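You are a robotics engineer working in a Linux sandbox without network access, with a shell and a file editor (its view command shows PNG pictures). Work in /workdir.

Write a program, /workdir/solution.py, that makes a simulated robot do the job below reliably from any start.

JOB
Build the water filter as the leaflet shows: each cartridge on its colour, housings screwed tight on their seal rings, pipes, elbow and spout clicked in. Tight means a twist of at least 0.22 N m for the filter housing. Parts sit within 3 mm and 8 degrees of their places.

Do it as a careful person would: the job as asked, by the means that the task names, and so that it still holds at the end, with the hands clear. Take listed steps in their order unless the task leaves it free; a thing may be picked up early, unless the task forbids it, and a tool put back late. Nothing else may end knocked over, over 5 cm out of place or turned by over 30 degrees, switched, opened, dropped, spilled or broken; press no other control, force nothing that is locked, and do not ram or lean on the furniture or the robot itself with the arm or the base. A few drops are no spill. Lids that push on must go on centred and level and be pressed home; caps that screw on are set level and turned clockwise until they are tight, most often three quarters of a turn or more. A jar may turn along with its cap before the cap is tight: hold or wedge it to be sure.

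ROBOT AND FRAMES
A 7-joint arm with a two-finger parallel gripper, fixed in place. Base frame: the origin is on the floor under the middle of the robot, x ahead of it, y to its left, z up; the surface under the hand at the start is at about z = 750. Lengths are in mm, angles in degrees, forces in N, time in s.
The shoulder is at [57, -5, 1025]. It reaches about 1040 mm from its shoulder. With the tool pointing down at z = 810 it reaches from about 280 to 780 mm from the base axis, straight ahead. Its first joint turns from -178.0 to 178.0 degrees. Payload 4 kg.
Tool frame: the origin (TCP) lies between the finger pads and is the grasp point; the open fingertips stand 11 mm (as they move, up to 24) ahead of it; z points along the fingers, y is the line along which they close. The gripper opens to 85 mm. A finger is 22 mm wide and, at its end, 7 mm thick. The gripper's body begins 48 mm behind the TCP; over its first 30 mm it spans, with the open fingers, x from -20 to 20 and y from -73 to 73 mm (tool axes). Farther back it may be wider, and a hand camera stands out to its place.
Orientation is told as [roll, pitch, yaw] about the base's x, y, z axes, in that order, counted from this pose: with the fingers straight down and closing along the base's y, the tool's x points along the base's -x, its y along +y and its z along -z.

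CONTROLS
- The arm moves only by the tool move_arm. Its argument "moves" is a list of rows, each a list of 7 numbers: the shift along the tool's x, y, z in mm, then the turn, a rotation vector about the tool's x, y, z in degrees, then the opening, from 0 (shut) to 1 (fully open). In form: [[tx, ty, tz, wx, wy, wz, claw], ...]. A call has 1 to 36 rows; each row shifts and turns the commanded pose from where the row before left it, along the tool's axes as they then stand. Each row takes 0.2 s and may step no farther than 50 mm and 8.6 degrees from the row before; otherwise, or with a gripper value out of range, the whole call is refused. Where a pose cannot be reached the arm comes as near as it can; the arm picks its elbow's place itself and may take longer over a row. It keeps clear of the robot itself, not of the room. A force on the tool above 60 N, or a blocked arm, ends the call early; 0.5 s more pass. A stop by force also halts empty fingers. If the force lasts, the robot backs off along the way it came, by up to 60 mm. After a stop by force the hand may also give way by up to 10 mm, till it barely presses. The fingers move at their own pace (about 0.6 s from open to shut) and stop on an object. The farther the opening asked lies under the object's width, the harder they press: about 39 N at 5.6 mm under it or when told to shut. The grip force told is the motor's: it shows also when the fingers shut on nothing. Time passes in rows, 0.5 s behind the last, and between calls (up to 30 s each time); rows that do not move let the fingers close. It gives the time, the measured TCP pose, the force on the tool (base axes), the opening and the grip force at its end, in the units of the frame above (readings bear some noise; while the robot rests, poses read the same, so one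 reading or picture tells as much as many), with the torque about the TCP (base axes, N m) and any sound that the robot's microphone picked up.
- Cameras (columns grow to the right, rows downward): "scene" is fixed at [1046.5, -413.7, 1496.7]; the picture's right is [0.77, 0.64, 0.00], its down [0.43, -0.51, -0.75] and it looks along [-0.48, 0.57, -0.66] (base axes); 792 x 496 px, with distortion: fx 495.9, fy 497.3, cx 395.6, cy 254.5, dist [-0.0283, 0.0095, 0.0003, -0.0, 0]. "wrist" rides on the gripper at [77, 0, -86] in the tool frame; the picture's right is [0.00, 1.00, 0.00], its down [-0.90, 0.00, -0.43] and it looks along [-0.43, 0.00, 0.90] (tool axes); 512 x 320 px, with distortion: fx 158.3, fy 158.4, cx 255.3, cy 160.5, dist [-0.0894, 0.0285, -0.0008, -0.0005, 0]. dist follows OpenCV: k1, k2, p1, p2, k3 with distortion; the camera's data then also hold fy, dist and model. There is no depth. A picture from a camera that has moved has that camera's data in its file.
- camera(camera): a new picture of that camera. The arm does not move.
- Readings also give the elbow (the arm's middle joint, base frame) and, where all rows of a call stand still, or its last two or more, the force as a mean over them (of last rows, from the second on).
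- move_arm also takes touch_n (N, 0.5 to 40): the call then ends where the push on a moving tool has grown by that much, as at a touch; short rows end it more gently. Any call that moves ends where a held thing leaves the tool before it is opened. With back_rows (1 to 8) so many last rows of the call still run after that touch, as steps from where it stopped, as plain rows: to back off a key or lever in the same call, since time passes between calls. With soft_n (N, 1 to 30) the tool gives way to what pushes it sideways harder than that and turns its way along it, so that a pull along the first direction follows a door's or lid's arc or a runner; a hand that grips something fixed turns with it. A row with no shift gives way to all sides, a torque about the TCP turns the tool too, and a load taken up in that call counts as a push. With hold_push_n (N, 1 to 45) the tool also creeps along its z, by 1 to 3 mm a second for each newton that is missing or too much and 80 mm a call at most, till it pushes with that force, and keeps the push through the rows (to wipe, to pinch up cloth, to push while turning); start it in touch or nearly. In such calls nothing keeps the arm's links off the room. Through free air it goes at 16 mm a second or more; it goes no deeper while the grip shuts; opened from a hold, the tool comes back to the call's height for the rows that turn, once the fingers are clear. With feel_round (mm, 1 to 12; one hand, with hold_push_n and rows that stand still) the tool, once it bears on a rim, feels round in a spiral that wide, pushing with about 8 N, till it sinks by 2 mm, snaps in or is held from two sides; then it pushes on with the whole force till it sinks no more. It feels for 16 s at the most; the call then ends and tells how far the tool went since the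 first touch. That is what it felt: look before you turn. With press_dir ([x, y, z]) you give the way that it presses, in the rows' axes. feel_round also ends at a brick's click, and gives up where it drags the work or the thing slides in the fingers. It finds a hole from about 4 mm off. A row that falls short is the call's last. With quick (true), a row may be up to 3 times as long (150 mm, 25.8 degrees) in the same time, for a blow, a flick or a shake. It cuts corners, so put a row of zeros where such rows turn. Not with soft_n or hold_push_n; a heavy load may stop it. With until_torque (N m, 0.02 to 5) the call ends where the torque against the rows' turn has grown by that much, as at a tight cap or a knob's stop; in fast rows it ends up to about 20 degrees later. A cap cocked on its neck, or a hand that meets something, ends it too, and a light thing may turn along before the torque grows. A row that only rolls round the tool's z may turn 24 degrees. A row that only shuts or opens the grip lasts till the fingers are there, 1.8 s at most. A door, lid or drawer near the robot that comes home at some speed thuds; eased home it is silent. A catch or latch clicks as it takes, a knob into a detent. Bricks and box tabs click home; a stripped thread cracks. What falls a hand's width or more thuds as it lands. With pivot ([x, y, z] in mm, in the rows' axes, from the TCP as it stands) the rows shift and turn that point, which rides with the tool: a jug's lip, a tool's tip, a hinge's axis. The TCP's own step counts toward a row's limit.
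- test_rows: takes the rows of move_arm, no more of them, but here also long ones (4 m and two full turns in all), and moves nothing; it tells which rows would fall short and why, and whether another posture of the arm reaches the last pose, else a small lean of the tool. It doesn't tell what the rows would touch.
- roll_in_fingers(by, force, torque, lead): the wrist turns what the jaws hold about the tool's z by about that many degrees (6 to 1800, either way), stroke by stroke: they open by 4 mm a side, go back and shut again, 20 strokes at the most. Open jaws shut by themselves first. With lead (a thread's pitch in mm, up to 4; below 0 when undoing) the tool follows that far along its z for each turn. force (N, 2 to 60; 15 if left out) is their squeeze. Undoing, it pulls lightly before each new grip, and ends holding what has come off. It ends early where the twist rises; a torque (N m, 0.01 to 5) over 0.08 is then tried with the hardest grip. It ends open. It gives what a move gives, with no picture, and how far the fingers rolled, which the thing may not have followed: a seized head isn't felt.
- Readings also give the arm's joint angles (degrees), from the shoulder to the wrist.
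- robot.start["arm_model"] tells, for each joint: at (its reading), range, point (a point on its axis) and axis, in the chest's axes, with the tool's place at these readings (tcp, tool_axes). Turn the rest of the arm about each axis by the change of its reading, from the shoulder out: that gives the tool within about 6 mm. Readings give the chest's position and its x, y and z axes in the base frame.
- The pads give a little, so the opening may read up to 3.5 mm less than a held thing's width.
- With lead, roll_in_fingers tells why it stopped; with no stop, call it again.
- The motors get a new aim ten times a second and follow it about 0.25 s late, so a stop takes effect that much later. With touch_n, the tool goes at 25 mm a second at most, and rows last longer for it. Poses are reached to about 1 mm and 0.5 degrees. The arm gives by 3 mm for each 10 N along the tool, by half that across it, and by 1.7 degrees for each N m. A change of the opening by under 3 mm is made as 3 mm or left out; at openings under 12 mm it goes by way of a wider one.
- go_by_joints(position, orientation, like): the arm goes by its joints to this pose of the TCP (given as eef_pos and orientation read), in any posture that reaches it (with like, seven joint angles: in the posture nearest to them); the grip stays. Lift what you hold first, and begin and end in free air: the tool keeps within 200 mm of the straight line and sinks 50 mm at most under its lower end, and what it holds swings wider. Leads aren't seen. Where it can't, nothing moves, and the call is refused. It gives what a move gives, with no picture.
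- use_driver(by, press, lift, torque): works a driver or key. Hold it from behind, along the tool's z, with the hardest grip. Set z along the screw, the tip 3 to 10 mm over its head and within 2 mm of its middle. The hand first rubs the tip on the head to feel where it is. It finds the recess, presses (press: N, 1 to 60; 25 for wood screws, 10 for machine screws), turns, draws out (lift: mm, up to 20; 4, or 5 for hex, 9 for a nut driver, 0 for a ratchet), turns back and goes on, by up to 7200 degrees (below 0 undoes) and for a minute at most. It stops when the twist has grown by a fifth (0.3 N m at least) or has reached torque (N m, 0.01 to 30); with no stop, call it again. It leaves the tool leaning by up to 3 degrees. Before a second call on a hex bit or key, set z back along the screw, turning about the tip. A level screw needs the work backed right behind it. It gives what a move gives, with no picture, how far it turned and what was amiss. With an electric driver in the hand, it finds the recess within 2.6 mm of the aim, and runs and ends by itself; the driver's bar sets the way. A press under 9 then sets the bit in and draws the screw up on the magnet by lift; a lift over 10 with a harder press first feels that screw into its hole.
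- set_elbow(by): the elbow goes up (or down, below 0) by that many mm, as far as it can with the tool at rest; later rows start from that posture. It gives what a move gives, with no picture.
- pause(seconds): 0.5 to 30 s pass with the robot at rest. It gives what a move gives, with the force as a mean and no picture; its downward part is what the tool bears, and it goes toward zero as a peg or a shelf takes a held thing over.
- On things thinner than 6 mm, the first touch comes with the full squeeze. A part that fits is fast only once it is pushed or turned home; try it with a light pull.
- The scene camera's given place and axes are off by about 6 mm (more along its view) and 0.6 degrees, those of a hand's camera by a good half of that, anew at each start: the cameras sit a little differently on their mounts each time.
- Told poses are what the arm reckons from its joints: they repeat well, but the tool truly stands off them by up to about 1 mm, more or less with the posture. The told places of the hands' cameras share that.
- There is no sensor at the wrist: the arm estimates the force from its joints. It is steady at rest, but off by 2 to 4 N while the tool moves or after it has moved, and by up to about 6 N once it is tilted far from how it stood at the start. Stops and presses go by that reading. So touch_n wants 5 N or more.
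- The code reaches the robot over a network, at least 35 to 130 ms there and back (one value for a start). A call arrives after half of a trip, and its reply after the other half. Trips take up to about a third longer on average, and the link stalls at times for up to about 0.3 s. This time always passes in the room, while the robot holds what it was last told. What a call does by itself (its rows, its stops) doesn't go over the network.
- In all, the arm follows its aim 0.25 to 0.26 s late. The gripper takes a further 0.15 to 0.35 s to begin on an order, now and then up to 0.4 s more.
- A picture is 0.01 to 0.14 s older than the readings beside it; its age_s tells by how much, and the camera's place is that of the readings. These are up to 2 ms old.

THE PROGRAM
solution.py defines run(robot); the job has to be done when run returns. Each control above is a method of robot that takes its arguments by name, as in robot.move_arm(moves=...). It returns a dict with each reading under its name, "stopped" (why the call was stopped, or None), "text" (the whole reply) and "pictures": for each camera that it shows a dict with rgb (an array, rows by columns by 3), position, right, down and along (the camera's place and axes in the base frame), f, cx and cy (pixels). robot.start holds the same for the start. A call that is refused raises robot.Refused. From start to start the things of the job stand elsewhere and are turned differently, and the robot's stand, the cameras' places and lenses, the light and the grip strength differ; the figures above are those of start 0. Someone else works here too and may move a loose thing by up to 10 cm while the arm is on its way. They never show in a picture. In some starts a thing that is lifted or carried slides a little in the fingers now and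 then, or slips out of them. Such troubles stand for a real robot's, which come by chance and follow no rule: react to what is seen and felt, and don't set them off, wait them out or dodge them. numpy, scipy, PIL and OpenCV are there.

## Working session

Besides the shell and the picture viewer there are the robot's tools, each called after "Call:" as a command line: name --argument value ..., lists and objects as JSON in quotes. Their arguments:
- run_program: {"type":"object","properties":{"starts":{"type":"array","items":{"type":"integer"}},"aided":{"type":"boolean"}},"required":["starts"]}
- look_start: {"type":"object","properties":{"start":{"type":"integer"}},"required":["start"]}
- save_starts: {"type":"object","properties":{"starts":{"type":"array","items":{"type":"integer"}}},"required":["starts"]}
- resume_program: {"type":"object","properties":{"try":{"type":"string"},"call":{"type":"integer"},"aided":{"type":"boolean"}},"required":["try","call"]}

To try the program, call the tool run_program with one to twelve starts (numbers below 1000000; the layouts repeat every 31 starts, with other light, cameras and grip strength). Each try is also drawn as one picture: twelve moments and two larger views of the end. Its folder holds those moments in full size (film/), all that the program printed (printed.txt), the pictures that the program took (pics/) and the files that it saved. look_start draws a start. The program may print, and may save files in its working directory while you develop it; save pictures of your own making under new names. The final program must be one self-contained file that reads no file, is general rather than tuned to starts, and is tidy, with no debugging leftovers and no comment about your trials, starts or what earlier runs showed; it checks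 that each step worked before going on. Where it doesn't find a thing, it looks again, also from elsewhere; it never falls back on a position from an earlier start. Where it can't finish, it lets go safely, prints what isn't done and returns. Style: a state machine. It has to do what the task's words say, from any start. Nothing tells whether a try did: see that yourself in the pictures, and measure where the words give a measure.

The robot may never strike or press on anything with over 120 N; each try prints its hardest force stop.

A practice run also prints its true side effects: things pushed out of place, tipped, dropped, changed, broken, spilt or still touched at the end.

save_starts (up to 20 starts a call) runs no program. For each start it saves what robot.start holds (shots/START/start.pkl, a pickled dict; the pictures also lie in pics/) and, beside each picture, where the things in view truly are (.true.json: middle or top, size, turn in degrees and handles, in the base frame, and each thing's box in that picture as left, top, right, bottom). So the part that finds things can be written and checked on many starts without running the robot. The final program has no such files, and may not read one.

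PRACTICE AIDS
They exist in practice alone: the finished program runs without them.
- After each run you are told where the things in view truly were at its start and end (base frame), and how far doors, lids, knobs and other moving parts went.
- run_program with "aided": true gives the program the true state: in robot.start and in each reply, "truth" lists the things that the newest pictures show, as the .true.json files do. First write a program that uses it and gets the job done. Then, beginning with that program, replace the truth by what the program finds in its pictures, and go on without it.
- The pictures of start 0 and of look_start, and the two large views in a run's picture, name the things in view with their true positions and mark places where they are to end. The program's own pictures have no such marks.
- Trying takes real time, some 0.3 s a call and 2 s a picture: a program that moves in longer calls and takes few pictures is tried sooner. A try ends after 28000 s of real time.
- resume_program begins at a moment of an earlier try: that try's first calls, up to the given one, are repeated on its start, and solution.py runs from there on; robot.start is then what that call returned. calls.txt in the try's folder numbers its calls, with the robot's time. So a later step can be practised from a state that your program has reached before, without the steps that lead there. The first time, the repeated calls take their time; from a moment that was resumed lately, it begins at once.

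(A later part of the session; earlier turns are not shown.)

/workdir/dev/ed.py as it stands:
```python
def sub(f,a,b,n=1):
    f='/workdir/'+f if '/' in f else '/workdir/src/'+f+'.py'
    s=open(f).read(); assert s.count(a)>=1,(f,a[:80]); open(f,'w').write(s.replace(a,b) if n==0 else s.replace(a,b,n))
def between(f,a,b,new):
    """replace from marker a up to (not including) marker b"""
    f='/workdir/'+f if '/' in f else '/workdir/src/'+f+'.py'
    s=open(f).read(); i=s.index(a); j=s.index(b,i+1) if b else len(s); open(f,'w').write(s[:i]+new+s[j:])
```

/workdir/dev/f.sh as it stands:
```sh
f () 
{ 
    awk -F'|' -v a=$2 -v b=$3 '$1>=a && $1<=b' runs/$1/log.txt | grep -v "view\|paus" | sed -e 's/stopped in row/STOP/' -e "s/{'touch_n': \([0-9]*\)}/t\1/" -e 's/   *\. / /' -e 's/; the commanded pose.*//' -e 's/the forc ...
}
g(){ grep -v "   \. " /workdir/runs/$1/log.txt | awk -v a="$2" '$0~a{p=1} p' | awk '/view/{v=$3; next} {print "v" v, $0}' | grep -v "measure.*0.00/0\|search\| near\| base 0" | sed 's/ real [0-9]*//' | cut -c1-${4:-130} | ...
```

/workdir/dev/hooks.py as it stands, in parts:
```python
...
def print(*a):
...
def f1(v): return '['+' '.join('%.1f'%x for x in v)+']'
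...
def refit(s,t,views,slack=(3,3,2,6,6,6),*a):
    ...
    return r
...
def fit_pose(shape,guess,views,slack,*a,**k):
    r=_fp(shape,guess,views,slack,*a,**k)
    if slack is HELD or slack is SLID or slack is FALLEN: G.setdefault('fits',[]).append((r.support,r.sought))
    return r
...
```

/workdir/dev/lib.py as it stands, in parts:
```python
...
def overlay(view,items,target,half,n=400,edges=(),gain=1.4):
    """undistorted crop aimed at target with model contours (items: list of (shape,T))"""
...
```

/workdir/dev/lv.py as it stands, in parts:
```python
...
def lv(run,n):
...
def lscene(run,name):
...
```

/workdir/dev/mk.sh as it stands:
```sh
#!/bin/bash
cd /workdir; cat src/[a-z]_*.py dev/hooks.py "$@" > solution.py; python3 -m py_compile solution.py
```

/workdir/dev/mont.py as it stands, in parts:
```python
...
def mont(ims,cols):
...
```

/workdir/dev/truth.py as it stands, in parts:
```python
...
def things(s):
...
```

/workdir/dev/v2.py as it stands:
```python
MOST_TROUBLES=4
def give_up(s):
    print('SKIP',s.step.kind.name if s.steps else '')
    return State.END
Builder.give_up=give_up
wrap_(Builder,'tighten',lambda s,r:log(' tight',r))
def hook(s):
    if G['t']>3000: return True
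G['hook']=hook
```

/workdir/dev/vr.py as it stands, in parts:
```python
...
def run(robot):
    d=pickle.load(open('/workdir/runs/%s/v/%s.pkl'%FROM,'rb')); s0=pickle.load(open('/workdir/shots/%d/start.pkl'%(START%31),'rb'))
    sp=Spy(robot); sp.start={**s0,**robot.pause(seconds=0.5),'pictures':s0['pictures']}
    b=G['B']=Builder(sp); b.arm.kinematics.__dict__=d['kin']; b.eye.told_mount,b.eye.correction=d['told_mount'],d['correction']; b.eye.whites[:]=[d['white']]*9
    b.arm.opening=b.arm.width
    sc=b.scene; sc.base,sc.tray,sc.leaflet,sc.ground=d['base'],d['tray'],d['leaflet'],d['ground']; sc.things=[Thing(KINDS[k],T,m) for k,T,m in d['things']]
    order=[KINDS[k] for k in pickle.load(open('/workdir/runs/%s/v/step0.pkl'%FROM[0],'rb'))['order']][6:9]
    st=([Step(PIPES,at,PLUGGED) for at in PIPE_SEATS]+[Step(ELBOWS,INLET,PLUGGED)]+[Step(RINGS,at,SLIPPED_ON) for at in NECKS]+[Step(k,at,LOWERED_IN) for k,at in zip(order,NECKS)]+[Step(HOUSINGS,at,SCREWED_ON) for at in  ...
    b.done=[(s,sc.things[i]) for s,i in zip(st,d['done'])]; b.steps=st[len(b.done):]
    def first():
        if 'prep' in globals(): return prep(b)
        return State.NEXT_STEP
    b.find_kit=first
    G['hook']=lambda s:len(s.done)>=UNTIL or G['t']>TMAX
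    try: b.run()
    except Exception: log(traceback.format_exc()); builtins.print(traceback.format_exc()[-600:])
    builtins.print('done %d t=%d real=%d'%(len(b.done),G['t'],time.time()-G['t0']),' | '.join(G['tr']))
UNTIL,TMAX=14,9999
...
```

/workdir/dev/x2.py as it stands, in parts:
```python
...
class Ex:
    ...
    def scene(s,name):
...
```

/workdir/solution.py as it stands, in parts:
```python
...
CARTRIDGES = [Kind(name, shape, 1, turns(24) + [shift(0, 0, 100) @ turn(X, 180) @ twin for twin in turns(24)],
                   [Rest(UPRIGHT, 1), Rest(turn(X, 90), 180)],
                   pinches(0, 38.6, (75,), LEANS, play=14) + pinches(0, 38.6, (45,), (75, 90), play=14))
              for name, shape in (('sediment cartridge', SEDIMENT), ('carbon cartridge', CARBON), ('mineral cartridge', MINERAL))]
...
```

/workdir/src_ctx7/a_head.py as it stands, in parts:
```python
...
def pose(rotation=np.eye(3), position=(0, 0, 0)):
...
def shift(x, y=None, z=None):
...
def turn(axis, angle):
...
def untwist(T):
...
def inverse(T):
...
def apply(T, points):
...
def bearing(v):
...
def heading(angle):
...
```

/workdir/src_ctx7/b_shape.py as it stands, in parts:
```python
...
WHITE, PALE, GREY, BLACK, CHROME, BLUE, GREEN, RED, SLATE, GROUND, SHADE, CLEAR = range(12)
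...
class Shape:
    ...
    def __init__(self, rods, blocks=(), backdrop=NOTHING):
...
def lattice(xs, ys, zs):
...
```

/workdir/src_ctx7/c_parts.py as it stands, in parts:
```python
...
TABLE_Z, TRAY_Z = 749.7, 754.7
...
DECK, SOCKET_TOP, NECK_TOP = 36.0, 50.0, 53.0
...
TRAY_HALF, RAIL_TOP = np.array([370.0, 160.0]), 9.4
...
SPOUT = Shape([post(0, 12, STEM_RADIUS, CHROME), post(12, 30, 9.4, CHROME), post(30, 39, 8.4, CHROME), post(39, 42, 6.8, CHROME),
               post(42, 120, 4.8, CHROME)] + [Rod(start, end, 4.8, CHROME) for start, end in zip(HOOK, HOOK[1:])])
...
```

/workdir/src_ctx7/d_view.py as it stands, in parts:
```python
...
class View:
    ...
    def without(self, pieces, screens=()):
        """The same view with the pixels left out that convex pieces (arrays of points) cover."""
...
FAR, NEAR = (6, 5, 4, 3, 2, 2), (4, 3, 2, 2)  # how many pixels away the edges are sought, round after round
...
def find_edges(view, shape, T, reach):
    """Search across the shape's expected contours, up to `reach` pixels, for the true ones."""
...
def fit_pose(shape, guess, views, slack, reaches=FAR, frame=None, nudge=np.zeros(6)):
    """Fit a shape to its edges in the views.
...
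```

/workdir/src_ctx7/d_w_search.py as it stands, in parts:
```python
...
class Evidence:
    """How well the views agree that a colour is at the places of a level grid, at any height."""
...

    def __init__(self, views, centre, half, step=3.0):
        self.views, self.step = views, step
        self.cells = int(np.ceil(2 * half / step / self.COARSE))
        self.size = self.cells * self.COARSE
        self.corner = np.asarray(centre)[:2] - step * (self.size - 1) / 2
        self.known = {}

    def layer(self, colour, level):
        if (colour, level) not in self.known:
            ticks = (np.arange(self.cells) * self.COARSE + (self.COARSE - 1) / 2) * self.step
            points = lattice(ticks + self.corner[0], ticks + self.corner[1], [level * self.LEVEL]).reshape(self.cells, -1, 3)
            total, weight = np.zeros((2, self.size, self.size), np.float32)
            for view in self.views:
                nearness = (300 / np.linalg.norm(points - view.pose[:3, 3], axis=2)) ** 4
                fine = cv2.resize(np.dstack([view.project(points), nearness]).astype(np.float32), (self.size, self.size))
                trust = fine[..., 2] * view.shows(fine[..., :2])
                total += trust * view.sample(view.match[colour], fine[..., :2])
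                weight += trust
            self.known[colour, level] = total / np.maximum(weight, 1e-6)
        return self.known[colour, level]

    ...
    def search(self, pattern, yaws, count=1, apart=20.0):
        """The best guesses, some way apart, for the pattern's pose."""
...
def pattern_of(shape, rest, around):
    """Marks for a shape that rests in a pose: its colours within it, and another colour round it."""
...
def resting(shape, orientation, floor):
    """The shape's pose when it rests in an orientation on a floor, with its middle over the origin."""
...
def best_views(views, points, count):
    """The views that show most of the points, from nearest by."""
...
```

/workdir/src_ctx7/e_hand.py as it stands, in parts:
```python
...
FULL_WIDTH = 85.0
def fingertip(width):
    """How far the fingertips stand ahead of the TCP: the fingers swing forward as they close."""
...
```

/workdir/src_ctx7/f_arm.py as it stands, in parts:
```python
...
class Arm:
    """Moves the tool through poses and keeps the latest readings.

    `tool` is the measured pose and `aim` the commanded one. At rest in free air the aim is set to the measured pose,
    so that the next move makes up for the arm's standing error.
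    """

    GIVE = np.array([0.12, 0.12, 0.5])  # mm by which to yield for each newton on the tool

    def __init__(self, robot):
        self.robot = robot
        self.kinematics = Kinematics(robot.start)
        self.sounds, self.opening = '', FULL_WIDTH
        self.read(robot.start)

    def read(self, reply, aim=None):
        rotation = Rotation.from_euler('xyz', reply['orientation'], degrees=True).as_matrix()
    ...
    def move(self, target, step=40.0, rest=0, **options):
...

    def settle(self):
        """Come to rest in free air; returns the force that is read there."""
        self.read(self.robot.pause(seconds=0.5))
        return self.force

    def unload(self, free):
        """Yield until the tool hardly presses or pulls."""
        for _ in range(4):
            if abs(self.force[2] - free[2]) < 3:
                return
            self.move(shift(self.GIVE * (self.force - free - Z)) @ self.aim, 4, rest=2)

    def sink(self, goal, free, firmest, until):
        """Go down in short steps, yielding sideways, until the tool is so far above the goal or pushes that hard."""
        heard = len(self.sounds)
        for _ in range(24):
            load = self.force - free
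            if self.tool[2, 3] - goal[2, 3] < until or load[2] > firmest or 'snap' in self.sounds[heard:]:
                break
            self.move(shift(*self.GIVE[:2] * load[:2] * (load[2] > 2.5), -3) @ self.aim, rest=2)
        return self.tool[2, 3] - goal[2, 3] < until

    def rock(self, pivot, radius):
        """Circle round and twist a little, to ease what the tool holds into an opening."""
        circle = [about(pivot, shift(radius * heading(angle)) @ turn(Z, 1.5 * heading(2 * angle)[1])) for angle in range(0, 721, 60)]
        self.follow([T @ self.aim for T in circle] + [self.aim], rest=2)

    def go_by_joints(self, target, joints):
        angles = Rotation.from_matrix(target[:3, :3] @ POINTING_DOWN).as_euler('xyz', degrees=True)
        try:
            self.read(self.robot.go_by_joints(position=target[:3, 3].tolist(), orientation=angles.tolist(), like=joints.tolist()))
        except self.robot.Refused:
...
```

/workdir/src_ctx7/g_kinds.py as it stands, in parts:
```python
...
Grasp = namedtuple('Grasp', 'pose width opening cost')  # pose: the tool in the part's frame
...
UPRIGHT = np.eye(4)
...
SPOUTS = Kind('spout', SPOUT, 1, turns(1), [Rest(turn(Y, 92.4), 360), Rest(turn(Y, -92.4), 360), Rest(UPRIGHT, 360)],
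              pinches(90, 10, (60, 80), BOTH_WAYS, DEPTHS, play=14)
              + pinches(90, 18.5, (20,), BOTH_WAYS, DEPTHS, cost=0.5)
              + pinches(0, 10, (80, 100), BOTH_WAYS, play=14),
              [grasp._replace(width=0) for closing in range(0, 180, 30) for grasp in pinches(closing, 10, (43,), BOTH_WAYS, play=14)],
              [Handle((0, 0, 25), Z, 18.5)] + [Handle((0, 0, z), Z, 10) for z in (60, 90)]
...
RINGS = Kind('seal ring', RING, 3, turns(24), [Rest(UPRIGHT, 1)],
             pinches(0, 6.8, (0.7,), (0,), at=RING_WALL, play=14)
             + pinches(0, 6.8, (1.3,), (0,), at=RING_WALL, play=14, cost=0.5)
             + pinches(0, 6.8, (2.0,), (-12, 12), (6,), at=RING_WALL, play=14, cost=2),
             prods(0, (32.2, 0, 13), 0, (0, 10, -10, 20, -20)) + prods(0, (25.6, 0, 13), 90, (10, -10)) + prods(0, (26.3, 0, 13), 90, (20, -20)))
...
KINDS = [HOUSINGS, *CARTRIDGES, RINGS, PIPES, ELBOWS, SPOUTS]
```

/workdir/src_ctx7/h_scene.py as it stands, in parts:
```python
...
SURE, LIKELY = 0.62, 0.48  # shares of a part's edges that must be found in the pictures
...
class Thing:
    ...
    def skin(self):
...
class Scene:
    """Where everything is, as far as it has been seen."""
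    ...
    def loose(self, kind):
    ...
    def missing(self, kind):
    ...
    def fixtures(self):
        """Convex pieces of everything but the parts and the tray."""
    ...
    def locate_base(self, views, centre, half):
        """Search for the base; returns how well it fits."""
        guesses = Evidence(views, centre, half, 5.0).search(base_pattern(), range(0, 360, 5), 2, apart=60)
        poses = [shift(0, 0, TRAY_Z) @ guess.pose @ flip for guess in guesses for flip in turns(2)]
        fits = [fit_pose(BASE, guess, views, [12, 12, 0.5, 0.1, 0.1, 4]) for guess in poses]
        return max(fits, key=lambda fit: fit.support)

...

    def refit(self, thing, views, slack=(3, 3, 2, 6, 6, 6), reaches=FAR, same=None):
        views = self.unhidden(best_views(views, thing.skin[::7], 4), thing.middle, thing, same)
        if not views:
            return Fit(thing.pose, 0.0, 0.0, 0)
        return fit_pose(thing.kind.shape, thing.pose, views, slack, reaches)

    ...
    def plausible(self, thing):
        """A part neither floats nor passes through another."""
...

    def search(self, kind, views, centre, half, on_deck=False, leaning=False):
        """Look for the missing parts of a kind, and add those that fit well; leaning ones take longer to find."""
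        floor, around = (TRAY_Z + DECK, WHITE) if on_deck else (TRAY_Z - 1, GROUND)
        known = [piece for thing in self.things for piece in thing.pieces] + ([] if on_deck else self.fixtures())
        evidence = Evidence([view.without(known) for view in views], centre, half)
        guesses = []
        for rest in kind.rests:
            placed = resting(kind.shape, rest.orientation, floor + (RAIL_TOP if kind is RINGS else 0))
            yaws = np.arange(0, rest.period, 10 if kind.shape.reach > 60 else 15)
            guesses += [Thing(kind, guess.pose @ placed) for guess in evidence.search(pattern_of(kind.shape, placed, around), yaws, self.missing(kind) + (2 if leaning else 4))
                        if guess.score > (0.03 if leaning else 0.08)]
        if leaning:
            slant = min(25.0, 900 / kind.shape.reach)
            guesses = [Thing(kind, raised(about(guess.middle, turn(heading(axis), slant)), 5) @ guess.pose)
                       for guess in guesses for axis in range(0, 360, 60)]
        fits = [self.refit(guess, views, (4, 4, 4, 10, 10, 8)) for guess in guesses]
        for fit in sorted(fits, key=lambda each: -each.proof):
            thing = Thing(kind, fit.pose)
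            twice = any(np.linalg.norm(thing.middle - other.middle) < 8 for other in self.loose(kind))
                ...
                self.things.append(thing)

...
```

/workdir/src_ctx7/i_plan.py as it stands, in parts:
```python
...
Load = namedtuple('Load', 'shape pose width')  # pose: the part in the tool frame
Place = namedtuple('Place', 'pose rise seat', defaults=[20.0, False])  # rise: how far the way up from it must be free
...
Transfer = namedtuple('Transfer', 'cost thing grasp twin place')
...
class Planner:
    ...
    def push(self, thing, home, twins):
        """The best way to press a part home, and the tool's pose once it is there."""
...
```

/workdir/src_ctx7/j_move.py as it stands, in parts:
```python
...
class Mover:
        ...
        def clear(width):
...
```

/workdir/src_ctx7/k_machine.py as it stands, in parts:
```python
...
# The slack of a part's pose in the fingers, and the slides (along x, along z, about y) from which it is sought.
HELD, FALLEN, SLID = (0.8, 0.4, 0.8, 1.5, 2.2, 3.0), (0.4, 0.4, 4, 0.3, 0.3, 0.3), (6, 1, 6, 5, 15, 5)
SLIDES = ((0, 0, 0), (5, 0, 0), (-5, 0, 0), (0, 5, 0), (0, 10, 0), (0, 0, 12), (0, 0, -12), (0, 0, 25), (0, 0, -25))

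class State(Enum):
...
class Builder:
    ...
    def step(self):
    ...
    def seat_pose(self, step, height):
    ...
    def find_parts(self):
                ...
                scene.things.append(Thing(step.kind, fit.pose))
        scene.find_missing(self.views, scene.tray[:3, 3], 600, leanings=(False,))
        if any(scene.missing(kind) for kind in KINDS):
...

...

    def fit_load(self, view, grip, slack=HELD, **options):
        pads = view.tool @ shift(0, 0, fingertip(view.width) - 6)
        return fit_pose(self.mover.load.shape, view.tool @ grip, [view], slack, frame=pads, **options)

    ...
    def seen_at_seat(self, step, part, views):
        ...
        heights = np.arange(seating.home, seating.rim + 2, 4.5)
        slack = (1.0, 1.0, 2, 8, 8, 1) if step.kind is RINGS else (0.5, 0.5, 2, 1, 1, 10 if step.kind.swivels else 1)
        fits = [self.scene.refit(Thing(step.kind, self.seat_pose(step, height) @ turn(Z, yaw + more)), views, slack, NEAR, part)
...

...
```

```bash
cd /workdir; python3 - <<'E'
exec(open('/workdir/dev/ed.py').read())
sub('f_arm',"""    GIVE = np.array([0.12, 0.12, 0.5])  # mm by which to yield for each newton on the tool
""","""    GIVE, BEND = 0.12, 0.2  # mm for each newton: to yield to a force from the side; that the arm bends outward under a push
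""")
sub('f_arm',"self.sounds, self.opening = '', FULL_WIDTH\n","self.sounds, self.opening, self.borne = '', FULL_WIDTH, 0.0\n")
between('f_arm',"    def settle(self):","    def rock(",'''    def settle(self):
        """Come to rest in free air; returns the force that is read there."""
        self.read(self.robot.pause(seconds=0.5))
        self.borne = 0.0
        return self.force

    def step_under(self, load, height, push):
        """Step up or down, yield to the load's sideways part, and make up for the arm's bending under a push."""
        aside = self.GIVE * load * [1, 1, 0] * (abs(load[2]) > 2.5) + self.BEND * (self.borne - push) * heading(bearing(self.tool[:3, 3]))
        self.borne = push
        self.move(shift(aside + height * Z) @ self.aim, 4, rest=2)

    def unload(self, free):
        """Yield until the tool hardly presses or pulls."""
        for _ in range(4):
            load = self.force - free
            if abs(load[2]) < 3:
                return
            self.step_under(load, 0.5 * (load[2] - 1), 0.0)

    def sink(self, goal, free, firmest, until):
        """Go down in short steps until the tool is so far above the goal or pushes that hard."""
        heard = len(self.sounds)
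        for _ in range(24):
            load = self.force - free
            if self.tool[2, 3] - goal[2, 3] < until or load[2] > firmest or 'snap' in self.sounds[heard:]:
                break
            self.step_under(load, -3, load[2] + 2 if load[2] > 2.5 else 0.0)
        return self.tool[2, 3] - goal[2, 3] < until

''')
E
cat >> dev/vr.py <<'E'
def holding(n,state='SEAT',only=None):
    """prep: the step's part is in the hand as at saved view n"""
    def prep(b):
        d=pickle.load(open('/workdir/runs/%s/v/%d.pkl'%(FROM[0],n),'rb')); sc=b.scene
        if only is not None: b.steps=[(b.done+[(s,0) for s in b.steps])[k][0] for k in only]; b.done=[]
        sc.base=d['base']; b.part=sc.things[d['part']]; b.grip=d['load'][1]; b.arm.opening=0.0; b.origin=Place(b.part.pose)
        b.mover.carried,b.mover.load=b.part,Load(b.part.kind.shape,b.grip,b.arm.width); S=b.step.seating
        yaw=untwist(inverse(sc.base)@b.arm.tool@b.grip)[5]
        b.transfer=Transfer(0,b.part,Grasp(inverse(b.grip),b.arm.width,b.arm.width+14,0),UPRIGHT,Place(b.seat_pose(b.step,S.release)@turn(Z,yaw),S.rise,True))
        return State[state]
    return prep
E
cat > /tmp/v.py <<'E'
FROM=('019_start3116','plan24'); UNTIL=1; TMAX=420
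_p=holding(26,only=[12])
def prep(b):
    r=_p(b); t=b.robot.camera(camera='wrist').get('truth'); T=b.arm.tool@b.grip
    sk=apply(T,SPOUT.skin); c=apply(T,SPOUT.middle)
    builtins.print([x for x in t if 'spout' in x['name']] if t else None,'believed',f1(c),'axis',np.round(T[:3,2],3).tolist(),'foot',f1(T[:3,3]))
    return r
HELD=(0.8,0.4,0.8,1.5,0.5,3.0)
E
dev/mk.sh dev/v2.py dev/vr.py /tmp/v.py; sed -i 's/sp=Spy(robot); sp.start={\*\*s0,\*\*robot.pause(seconds=0.5)/sp=Spy(robot); sp.start={**s0,**robot.pause(seconds=0.5)/' dev/vr.py; grep -n "step0" dev/vr.py | cut -c1-80; python3 -c "
import pickle; print(pickle.load(open('runs/019_start3116/v/step0.pkl','rb'))['order'])"
```

```text
8:    order=[KINDS[k] for k in pickle.load(open('/workdir/runs/%s/v/step0.pkl'%F
[7]
```

```bash
cd /workdir; sed -i "s/\['order'\]\]\[6:9\]/['order']][6:9] or CARTRIDGES/" dev/vr.py; dev/mk.sh dev/v2.py dev/vr.py /tmp/v.py; grep -c "or CARTRIDGES" solution.py
```

```text
1
```

Call:
resume_program --try "019_start3116" --call 113 --aided true

```text
start 3116: the program ran to its end; ended at 314 s after 44 calls; force stops 0; side effects: none; picture: runs/020_start3116/film.png
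truly, at the start (base frame, mm): filter base middle [639.0, 299.0, 781.0], turned -45.0 degrees; seal ring middle [467.0, 262.0, 766.0], turned -45.0 degrees; sediment cartridge middle [445.0, 344.0, 805.0], turned 47.0 degrees; seal ring middle [534.0, 194.0, 766.0], turned -45.0 degrees; carbon cartridge middle [406.0, 485.0, 805.0], turned 131.0 degrees; seal ring middle [601.0, 127.0, 766.0], turned -45.0 degrees; mineral cartridge middle [359.0, 323.0, 805.0], turned 130.0 degrees; filter housing middle [796.0, 132.0, 818.0], turned 165.0 degrees; filter housing middle [735.0, -54.0, 818.0], turned 30.0 degrees; filter housing middle [709.0, 66.0, 818.0], turned -112.0 degrees; link pipe middle [571.0, 588.0, 768.0], turned 3.0 degrees; link pipe middle [264.0, 350.0, 771.0], turned 41.0 degrees; inlet elbow middle [364.0, 569.0, 765.0], turned 93.0 degrees; filter spout middle [899.0, 76.0, 763.0], turned -102.0 degrees; filter kit tray middle [596.0, 257.0, 770.0], turned -45.0 degrees
truly, at the end (base frame, mm): filter base middle [639.0, 299.0, 781.0], turned -45.0 degrees; seal ring middle [467.0, 262.0, 766.0], turned -45.0 degrees; sediment cartridge middle [445.0, 344.0, 805.0], turned 47.0 degrees; seal ring middle [534.0, 194.0, 766.0], turned -45.0 degrees; carbon cartridge middle [406.0, 485.0, 805.0], turned 131.0 degrees; seal ring middle [601.0, 127.0, 766.0], turned -45.0 degrees; mineral cartridge middle [359.0, 323.0, 805.0], turned 130.0 degrees; filter housing middle [796.0, 132.0, 818.0], turned 165.0 degrees; filter housing middle [735.0, -54.0, 818.0], turned 30.0 degrees; filter housing middle [709.0, 66.0, 818.0], turned -112.0 degrees; link pipe middle [571.0, 588.0, 768.0], turned 3.0 degrees; link pipe middle [264.0, 350.0, 771.0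], turned 41.0 degrees; inlet elbow middle [364.0, 569.0, 765.0], turned 93.0 degrees; filter spout middle [686.0, 160.0, 865.0], turned -46.0 degrees; filter kit tray middle [596.0, 257.0, 770.0], turned -45.0 degrees; filter leaflet middle [820.0, 450.0, 883.0], turned -45.0 degrees
[{'name': 'filter spout', 'centre': [696.0, 155.0, 893.0], 'size': [20.0, 65.0, 144.0], 'yaw': -19.0, 'tilt': 5, 'foot_top_z': [820.0, 965.0]}] believed [697.9 154.3 891.3] axis [0.061, -0.021, 0.998] foot [700.2 177.8 819.6]
done 1 t=313 real=380
```

```bash
cd /workdir; . dev/f.sh; f 020_start3116 1 27 140; g 020_start3116 CHECK 12
```

```text
1 SEAT 0 spout real 259
3  inhand 0.37/116 loose 0.72   [0.0 -0.0 0.0 0.0 0.0 0.0]
3  base 0.86/79 [-0.82, 0.0, 0.0, -0.12, -0.02, -0.04]
4 move 3 t9 p [680.1 184.3 883.7] F [-0.1 2.4 -0.7] Mz -0.40 w 9.9   
6  inhand 0.39/116 loose 0.60   [0.0 -0.0 0.0 0.0 0.0 0.0]
6  base 0.87/78 [-0.04, -0.38, -0.06, -0.07, 0.12, 0.13]
7 move 2 t9 p [680.1 184.2 878.3] F [-0.4 2.2 -0.1] Mz -0.24 w 9.9   
9 move 3  p [680.2 184.1 875.2] F [-0.6 2.2 -0.3] Mz -0.26 w 9.9   
10 move 3  p [680.7 184.0 872.4] F [0.4 2.3 0.8] Mz -0.29 w 9.9   
11 move 3  p [681.2 183.2 870.0] F [-0.9 1.6 2.8] Mz -0.14 w 9.9   
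12 move 3  p [680.1 183.1 869.1] F [0.6 2.1 4.5] Mz -0.22 w 9.9   
13 move 3  p [679.9 183.2 866.9] F [-0.1 1.6 5.6] Mz -0.11 w 9.9   
14 move 3  p [679.7 183.3 865.9] F [-1.3 1.3 8.7] Mz -0.11 w 9.9   
15 move 3  p [680.1 183.1 865.4] F [-1.5 1.5 11.2] Mz -0.16 w 9.9   
16 move 3  p [679.8 183.3 864.5] F [-1.5 1.3 13.8] Mz -0.19 w 9.9   
17 move 3  p [679.2 183.1 860.9] F [0.5 1.9 12.6] Mz -0.25 w 9.9  snap 
18 move 4  p [680.5 183.1 860.9] F [-1.2 1.3 6.2] Mz -0.18 w 9.9   
19 move 3  p [680.4 183.0 860.9] F [1.1 1.4 2.6] Mz -0.19 w 9.9   
20 move 1  p [680.3 183.0 860.7] F [-0.4 1.5 -0.5] Mz -0.20 w 29.6   
21 move 4  p [643.3 193.1 883.1] F [-1.3 2.1 -1.8] Mz -0.26 w 29.6   
21 CHECK 0 spout real 328
24 move 2  p [643.2 193.8 948.1] F [0.2 1.6 -2.2] Mz -0.39 w 29.6   
25 move 30  p [691.0 86.4 990.3] F [-0.2 -0.1 -0.2] Mz -0.24 w 29.6   
27  base 0.88/281 [0.53, 0.52, 0.1, -0.01, -0.05, -0.22]
27  atseat 0.56/280 [-0.7 0.6 5.1 1.6 0.5 26.2]
27 SWIVEL 0 spout real 342
v 21|284 CHECK 0 spout
v4 27|294  atseat 0.56/280 [-0.7 0.6 5.1 1.6 0.5 26.2]
v4 27|294 SWIVEL 0 spout
v4 37|310 CHECK 0 spout
v6 43|314  atseat 0.58/225 [-1.3 -0.8 0.1 -0.3 0.8 0.7]
v6 43|314 NEXT_STEP 1 
```

```bash
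cd /workdir; cat > /tmp/a.py <<'E'
exec(open('dev/lv.py').read().split("if __name__")[0])
ims=[]
for run,n in (('019_start3116',26),('019_start3126',39),('017_start115',146),('015_start37',176)):
    v=lv(run,n); g=v.d['load'][1]; pads=v.tool@shift(0,0,fingertip(v.width)-6)
    for sl in ((0.8,0.4,0.8,1.5,0.4,3.0),(3,1,3,3,8,5)):
        f=fit_pose(SPOUT,v.tool@g,[v],sl,NEAR,pads)
        print(run,n,'%.2f'%f.support,untwist(inverse(pads)@f.pose@inverse(v.tool@g)@pads))
        e=find_edges(v,SPOUT,f.pose,2)
        ims.append(overlay(v,[(SPOUT,f.pose)],apply(f.pose,(0,0,26)),32,n=400,edges=[e],gain=1.2))
cv2.imwrite('dev/z.png',mont(ims,4))
E
python3 /tmp/a.py
```

```text
019_start3116 26 0.77 [-1.31  0.93 -0.49 -1.74 -0.26 -0.79]
019_start3116 26 0.86 [-1.    1.16  2.03 -1.31 -4.28 -0.91]
019_start3126 39 0.81 [-0.26  0.43  0.66 -0.7   0.17 -0.57]
019_start3126 39 0.77 [-1.07  0.5   1.18 -1.37  2.14 -1.14]
017_start115 146 0.76 [-0.3   0.33  0.45 -0.65 -0.04  0.25]
017_start115 146 0.76 [-1.18  0.42  2.43 -0.46  0.59  0.29]
015_start37 176 0.57 [-0.11 -0.08 -0.4   0.6   0.12 -0.66]
015_start37 176 0.53 [-2.53 -0.14 -0.64  0.62 10.63 -0.6 ]
```

View /workdir/dev/z.png

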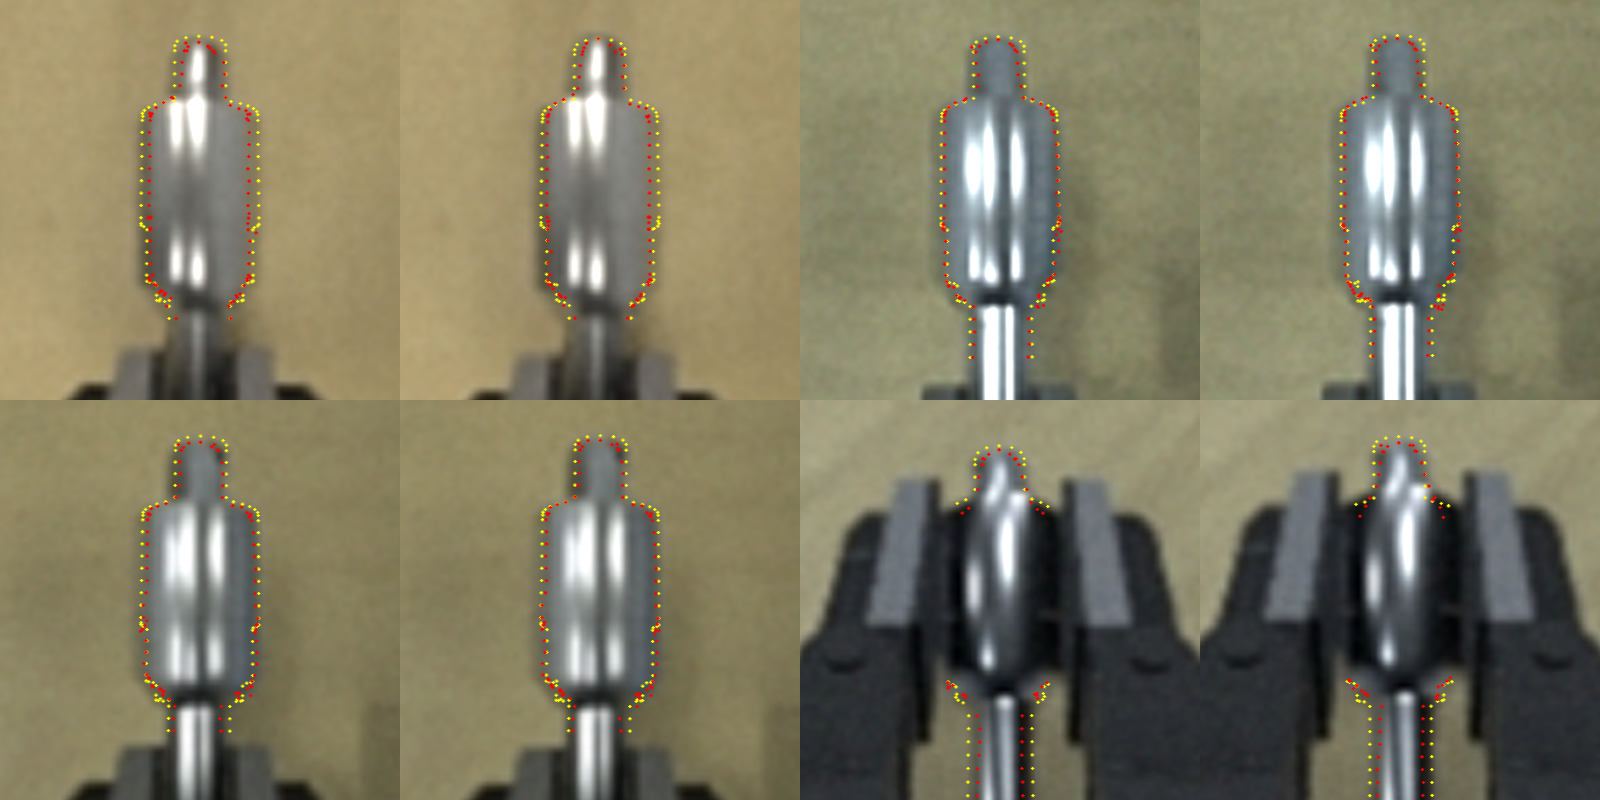

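```bash
cd /workdir
python3 - <<'E'
exec(open('/workdir/dev/ed.py').read())
sub('k_machine',"""HELD, FALLEN, SLID = (0.8, 0.4, 0.8, 1.5, 2.2, 3.0), (0.4, 0.4, 4, 0.3, 0.3, 0.3), (6, 1, 6, 5, 15, 5)
""","""# A picture tells little of how the shiny spout tilts toward the camera.
HELD, HELD_SHINY = (0.8, 0.4, 0.8, 1.5, 2.2, 3.0), (0.6, 0.4, 0.6, 1.5, 0.3, 3.0)
FALLEN, SLID = (0.4, 0.4, 4, 0.3, 0.3, 0.3), (6, 1, 6, 5, 15, 5)
""")
sub('k_machine',"""    def fit_load(self, view, grip, slack=HELD, **options):
""","""    def fit_load(self, view, grip, slack=None, **options):
        slack = slack or (HELD_SHINY if self.mover.carried.kind is SPOUTS else HELD)
""")
sub('h_scene',"reaches=FAR, same=None):","reaches=FAR, same=None, frame=None):")
sub('h_scene',"return fit_pose(thing.kind.shape, thing.pose, views, slack, reaches)","return fit_pose(thing.kind.shape, thing.pose, views, slack, reaches, frame)")
between('k_machine',"        slack = (1.0, 1.0, 2, 8, 8, 1) if step.kind is RINGS","        return max(fits",'''        slack = (1.0, 1.0, 2, 8, 8, 1) if step.kind is RINGS else (0.3, 0.3, 2, 1.2, 1.2, 10 if step.kind.swivels else 1)
        poses = [self.seat_pose(step, height) @ turn(Z, yaw + more) for height in heights for more in (0, -15, 15)[:1 + 2 * step.kind.swivels]]
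        fits = [self.scene.refit(Thing(step.kind, T), views, slack, NEAR, part, T) for T in poses]
''')
sub('dev/hooks.py',"if slack is HELD or","if slack is HELD or slack is HELD_SHINY or")
E
ls runs/019_start3116/ ; grep -n "view\|search spout" runs/019_start3116/log.txt | sed -n '32,75p' | cut -c1-70 | awk '{printf "%s; ", $0}' | sed 's/[0-9]*:[0-9]*|[0-9]* *//g' | cut -c1-900
cat > /tmp/a.py <<'E'
exec(open('dev/lv.py').read().split("if __name__")[0])
sc,kin,part,d=lscene('019_start3116','plan24')
V=[lv('019_start3116',n) for n in range(32,60)]
c=np.array([700,120,786.])
B=best_views(V,c+lattice([-40,40],[-40,40],[0]),8)
cv2.imwrite('dev/z.png',mont([overlay(v,[],c,110,n=400) for v in B],4)); print([v.n for v in B])
E
python3 /tmp/a.py
```

```text
calls.txt
film
film.png
log.txt
pics
printed.txt
solution.py
v
view 31; view 32; view 33; view 34; view 35; view 36; view 37; view 38; view 39; view 40; view 41; search spout [] MISSING; search spout [] MISSING; view 42; view 43; view 44; view 45; view 46; view 47; view 48; view 49; view 50; view 51; view 52; view 53; view 54; view 55; view 56; view 57; view 58; view 59; search spout [] MISSING; search spout [] MISSING; search spout [] MISSING; search spout [] MISSING; view 60; view 61; view 62; view 63; view 64; view 65; view 66; view 67; view 68; 
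[49, 46, 47, 39, 38, 41, 52, 37]
```

View /workdir/dev/z.png

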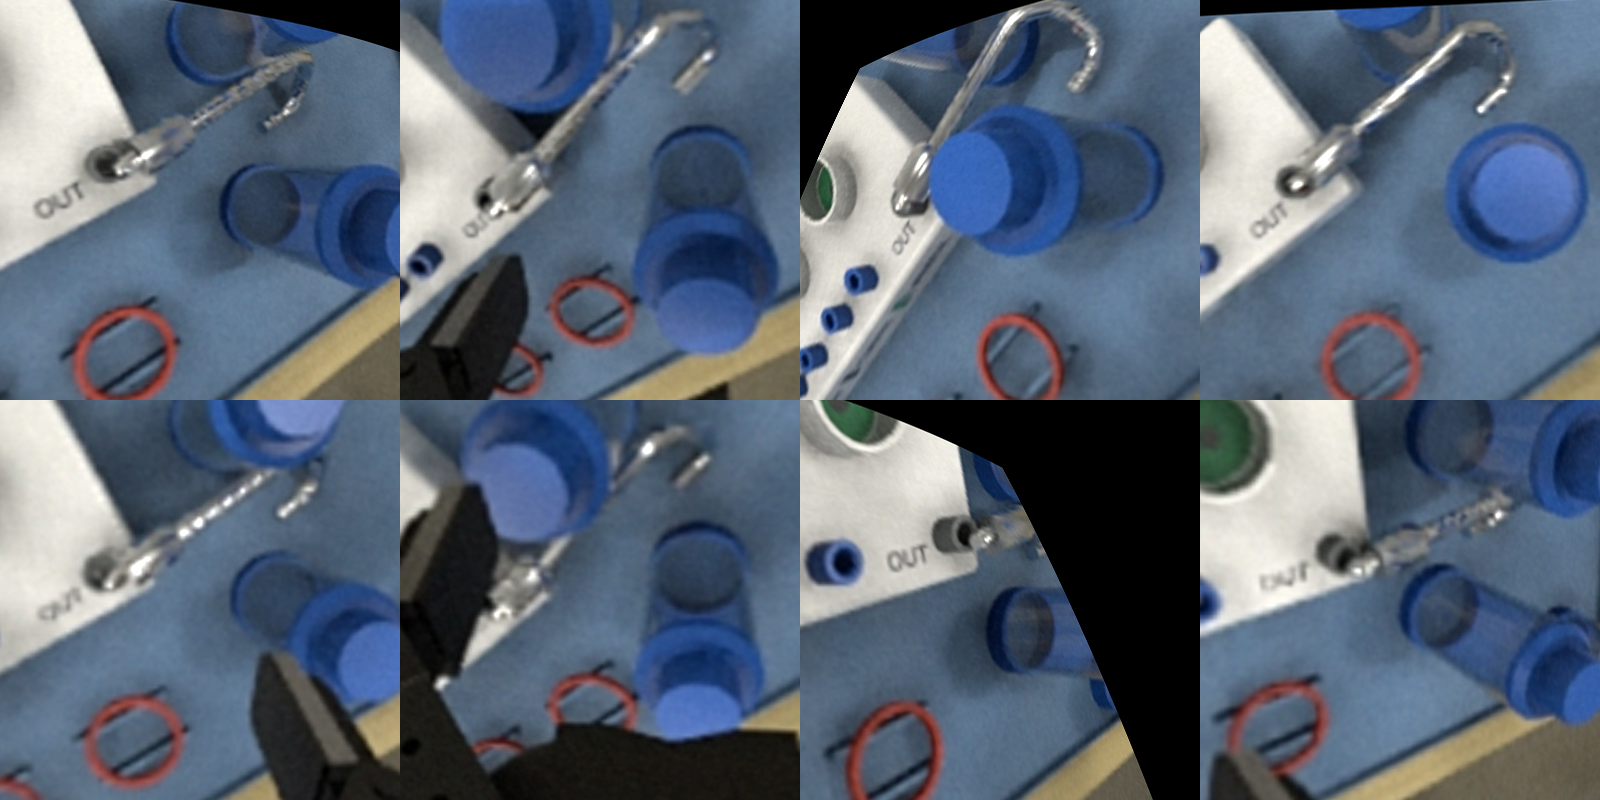

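```bash
cd /workdir; python3 - <<'E'
exec(open('/workdir/dev/ed.py').read())
between('h_scene',"    def search(self, kind","\n\n\n" if False else None,'''    def search(self, kind, views, centre, half, on_deck=False, slant=0):
        """Look for the missing parts of a kind, lying flat or at a slant, and add those that fit well."""
        floor, around = (TRAY_Z + DECK, WHITE) if on_deck else (TRAY_Z - 1, GROUND)
        known = [piece for thing in self.things for piece in thing.pieces] + ([] if on_deck else self.fixtures())
        evidence = Evidence([view.without(known) for view in views], centre, half, unseen={around: 0.5})
        guesses = []
        for rest in kind.rests:
            for axis in (0, 90, 180, 270) if slant and rest.period > 1 else (0,):
                orientation = turn(heading(axis), slant) @ rest.orientation
                placed = resting(kind.shape, orientation, floor + (RAIL_TOP if kind is RINGS and not slant else 0))
                yaws = np.arange(0, 360 if slant else rest.period, 10 if kind.shape.reach > 60 else 15)
                found = evidence.search(pattern_of(kind.shape, placed, around), yaws, self.missing(kind) + 4)
                guesses += [guess._replace(pose=guess.pose @ placed) for guess in found if guess.score > 0.08]
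        guesses = sorted(guesses, key=lambda guess: -guess.score)[:20]
        fits = [self.refit(Thing(kind, guess.pose), views, (4, 4, 4, 10, 10, 8)) for guess in guesses]
        for fit in sorted(fits, key=lambda each: -each.proof):
            thing = Thing(kind, fit.pose)
            twice = any(np.linalg.norm(thing.middle - other.middle) < 8 for other in self.loose(kind))
            if fit.proof > LIKELY and fit.sought > 35 and self.missing(kind) and not twice and self.plausible(thing):
                self.things.append(thing)

    def find_missing(self, views, centre, half, kinds=KINDS, slants=(0, 12, 24, 40, 60)):
        """Search on the tray and the table and then on the base: for parts that lie flat, then for those that lean."""
        for slant, on_deck, kind in product(slants, (False, True), kinds):
            if self.missing(kind):
                self.search(kind, views, *((self.base[:3, 3], 180) if on_deck else (centre, half)), on_deck, slant)


''')
sub('k_machine',"leanings=(False,))","slants=[0])")
sub('d_w_search',"""    def __init__(self, views, centre, half, step=3.0):
        self.views, self.step = views, step""","""    def __init__(self, views, centre, half, step=3.0, unseen=()):
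        \"\"\"unseen: for some colours, the evidence at places that no view shows; it is none for the others.\"\"\"
        self.views, self.step, self.unseen = views, step, dict(unseen)""")
sub('d_w_search',"self.known[colour, level] = total / np.maximum(weight, 1e-6)","self.known[colour, level] = (total + 1e-3 * self.unseen.get(colour, 0)) / (weight + 1e-3)")
E
cat > /tmp/a.py <<'E'
exec(open('dev/lv.py').read().split("if __name__")[0])
sc,kin,part,d=lscene('019_start3116','plan24'); sc.things.remove(part)
V=[lv('019_start3116',n) for n in range(32,60)]
_r=Scene.refit; F=[]
def r(s,t,*a,**k):
    f=_r(s,t,*a,**k); F.append((f.proof,f.support,f.sought,t.middle,apply(f.pose,SPOUT.middle),f.pose)); return f
Scene.refit=r
for slant in (0,12,24,40):
    t0=time.time(); F.clear(); sc.search(SPOUTS,V,sc.tray[:3,3],600,False,slant); print(slant,len(sc.loose(SPOUTS)),'t%.0f'%(time.time()-t0))
    for i in sorted(range(len(F)),key=lambda i:-F[i][0])[:2]: f=F[i]; print('  #%d %.2f %.2f %d'%(i,*f[:3]),f[3],f[4],f[5][2,:3])
    if slant==24: best=max(F,key=lambda f:f[0])[5]
    sc.things=[t for t in sc.things if t.kind is not SPOUTS]
c=np.array([740,130,786.])
B=best_views(V,apply(best,SPOUT.skin[::7]),4)
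cv2.imwrite('dev/z.png',mont([overlay(v,[(SPOUT,best)],c,100,n=350) for v in B],4))
E
python3 /tmp/a.py
```

```text
0 0 t6
  #4 0.31 0.32 445 [972.57 275.12 761.34] [957.66 271.38 788.17] [-0.39 -0.92 -0.1 ]
  #11 0.28 0.29 456 [960.57 260.12 761.34] [951.26 266.8  780.69] [-0.41 -0.9  -0.13]
12 0 t10
  #12 0.20 0.21 458 [984.57 293.12 766.29] [990.32 292.61 755.11] [ 0.97 -0.06 -0.22]
  #7 0.20 0.20 419 [978.57 281.12 772.96] [966.02 280.75 793.4 ] [-0.26 -0.97 -0.02]
24 0 t10
  #10 0.21 0.21 407 [999.57 311.12 770.82] [1001.22  309.31  769.04] [ 0.79 -0.61  0.01]
  #5 0.19 0.20 398 [987.57 296.12 770.82] [980.2  300.05 776.59] [-0.36 -0.93 -0.1 ]
40 0 t10
  #4 0.29 0.29 387 [978.57 284.12 777.89] [976.51 289.26 768.  ] [-0.13  0.98  0.11]
  #0 0.28 0.29 369 [996.57 311.12 776.47] [992.26 308.81 783.81] [ 0.41 -0.91  0.  ]
```

View /workdir/dev/z.png

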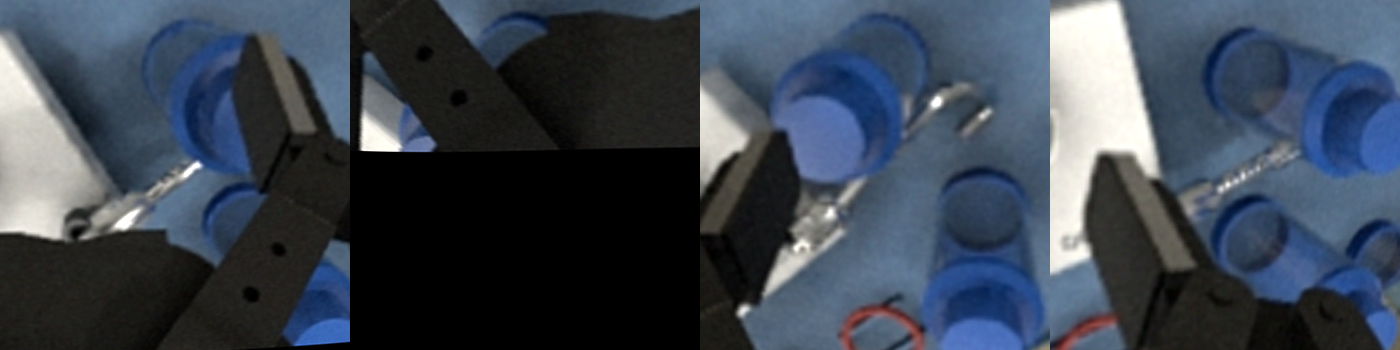

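```bash
cd /workdir; cat > /tmp/a.py <<'E'
exec(open('dev/lv.py').read().split("if __name__")[0])
sc,kin,part,d=lscene('019_start3116','plan24'); sc.things.remove(part)
V=[lv('019_start3116',n) for n in range(32,60)]
known=[p for t in sc.things for p in t.pieces]+sc.fixtures()
ev=Evidence([v.without(known) for v in V],sc.tray[:3,3],600,unseen={GROUND:0.5})
L=[ev.layer(CHROME,round(z/6)) for z in (762,786)]+[ev.layer(GROUND,round(774/6))]
cv2.imwrite('dev/z.png',np.hstack([cv2.resize(np.uint8(255*np.clip(l,0,1))[::-1,::-1],None,fx=1.5,fy=1.5) for l in L]))
ev=Evidence([v.without(known) for v in V],(750,140),120,unseen={GROUND:0.5})
for slant in (12,24):
  for ri,rest in enumerate(SPOUTS.rests[:2]):
    for axis in (0,90,180,270):
        placed=resting(SPOUT,turn(heading(axis),slant)@rest.orientation,TRAY_Z-1)
        g=ev.search(pattern_of(SPOUT,placed,GROUND),np.arange(0,360,10))[0]
        if g.score>.2:
            f=sc.refit(Thing(SPOUTS,g.pose@placed),V,(4,4,4,10,10,8))
            print(slant,ri,axis,'%.2f'%g.score,apply(g.pose@placed,SPOUT.middle),'%.2f %.2f'%(f.proof,f.support),apply(f.pose,SPOUT.middle),f.pose[2,:3])
E
python3 /tmp/a.py
```

```text
12 0 0 0.28 [787.5  126.5  766.29] 0.22 0.22 [781.93 129.57 784.1 ] [-0.89  0.46  0.03]
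12 0 90 0.32 [781.5  129.5  775.04] 0.26 0.27 [781.61 132.5  790.62] [-0.95  0.29 -0.13]
12 0 180 0.23 [781.5  126.5  765.99] 0.20 0.21 [781.3  128.67 765.51] [-0.87  0.43  0.23]
12 0 270 0.29 [736.5  105.5  772.96] 0.17 0.19 [734.55 112.69 785.15] [-0.94  0.29  0.16]
12 1 0 0.29 [754.5   96.5  766.29] 0.19 0.19 [760.58 104.4  779.24] [ 0.61  0.79 -0.07]
12 1 90 0.29 [754.5   96.5  772.96] 0.16 0.17 [752.35 100.15 772.96] [0.92 0.32 0.23]
12 1 180 0.25 [754.5   96.5  765.99] 0.15 0.16 [752.   101.99 770.19] [0.94 0.32 0.14]
12 1 270 0.28 [754.5   93.5  775.04] 0.21 0.21 [757.58  99.76 787.38] [ 0.84  0.53 -0.05]
24 0 0 0.33 [736.5  111.5  771.42] 0.35 0.39 [740.25 119.56 783.53] [-0.63  0.78 -0.01]
24 0 90 0.38 [745.5  102.5  788.08] 0.36 0.41 [741.74 118.3  786.15] [-0.62  0.76 -0.2 ]
24 0 180 0.26 [766.5  105.5  770.82] 0.13 0.13 [764.33 103.63 773.5 ] [-0.85 -0.53 -0.05]
24 0 270 0.39 [772.5  138.5  784.49] 0.16 0.18 [776.19 139.32 780.09] [-0.95  0.02  0.33]
24 1 0 0.37 [754.5   96.5  771.42] 0.21 0.22 [760.   103.63 783.03] [0.62 0.78 0.06]
24 1 90 0.38 [745.5  102.5  784.49] 0.18 0.20 [746.7  107.42 777.87] [0.8  0.39 0.46]
24 1 180 0.27 [739.5   84.5  770.82] 0.11 0.11 [740.5   89.3  777.73] [ 0.79 -0.6   0.14]
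24 1 270 0.36 [751.5   96.5  788.08] 0.24 0.25 [756.69  98.08 792.6 ] [ 0.95  0.3  -0.11]
```

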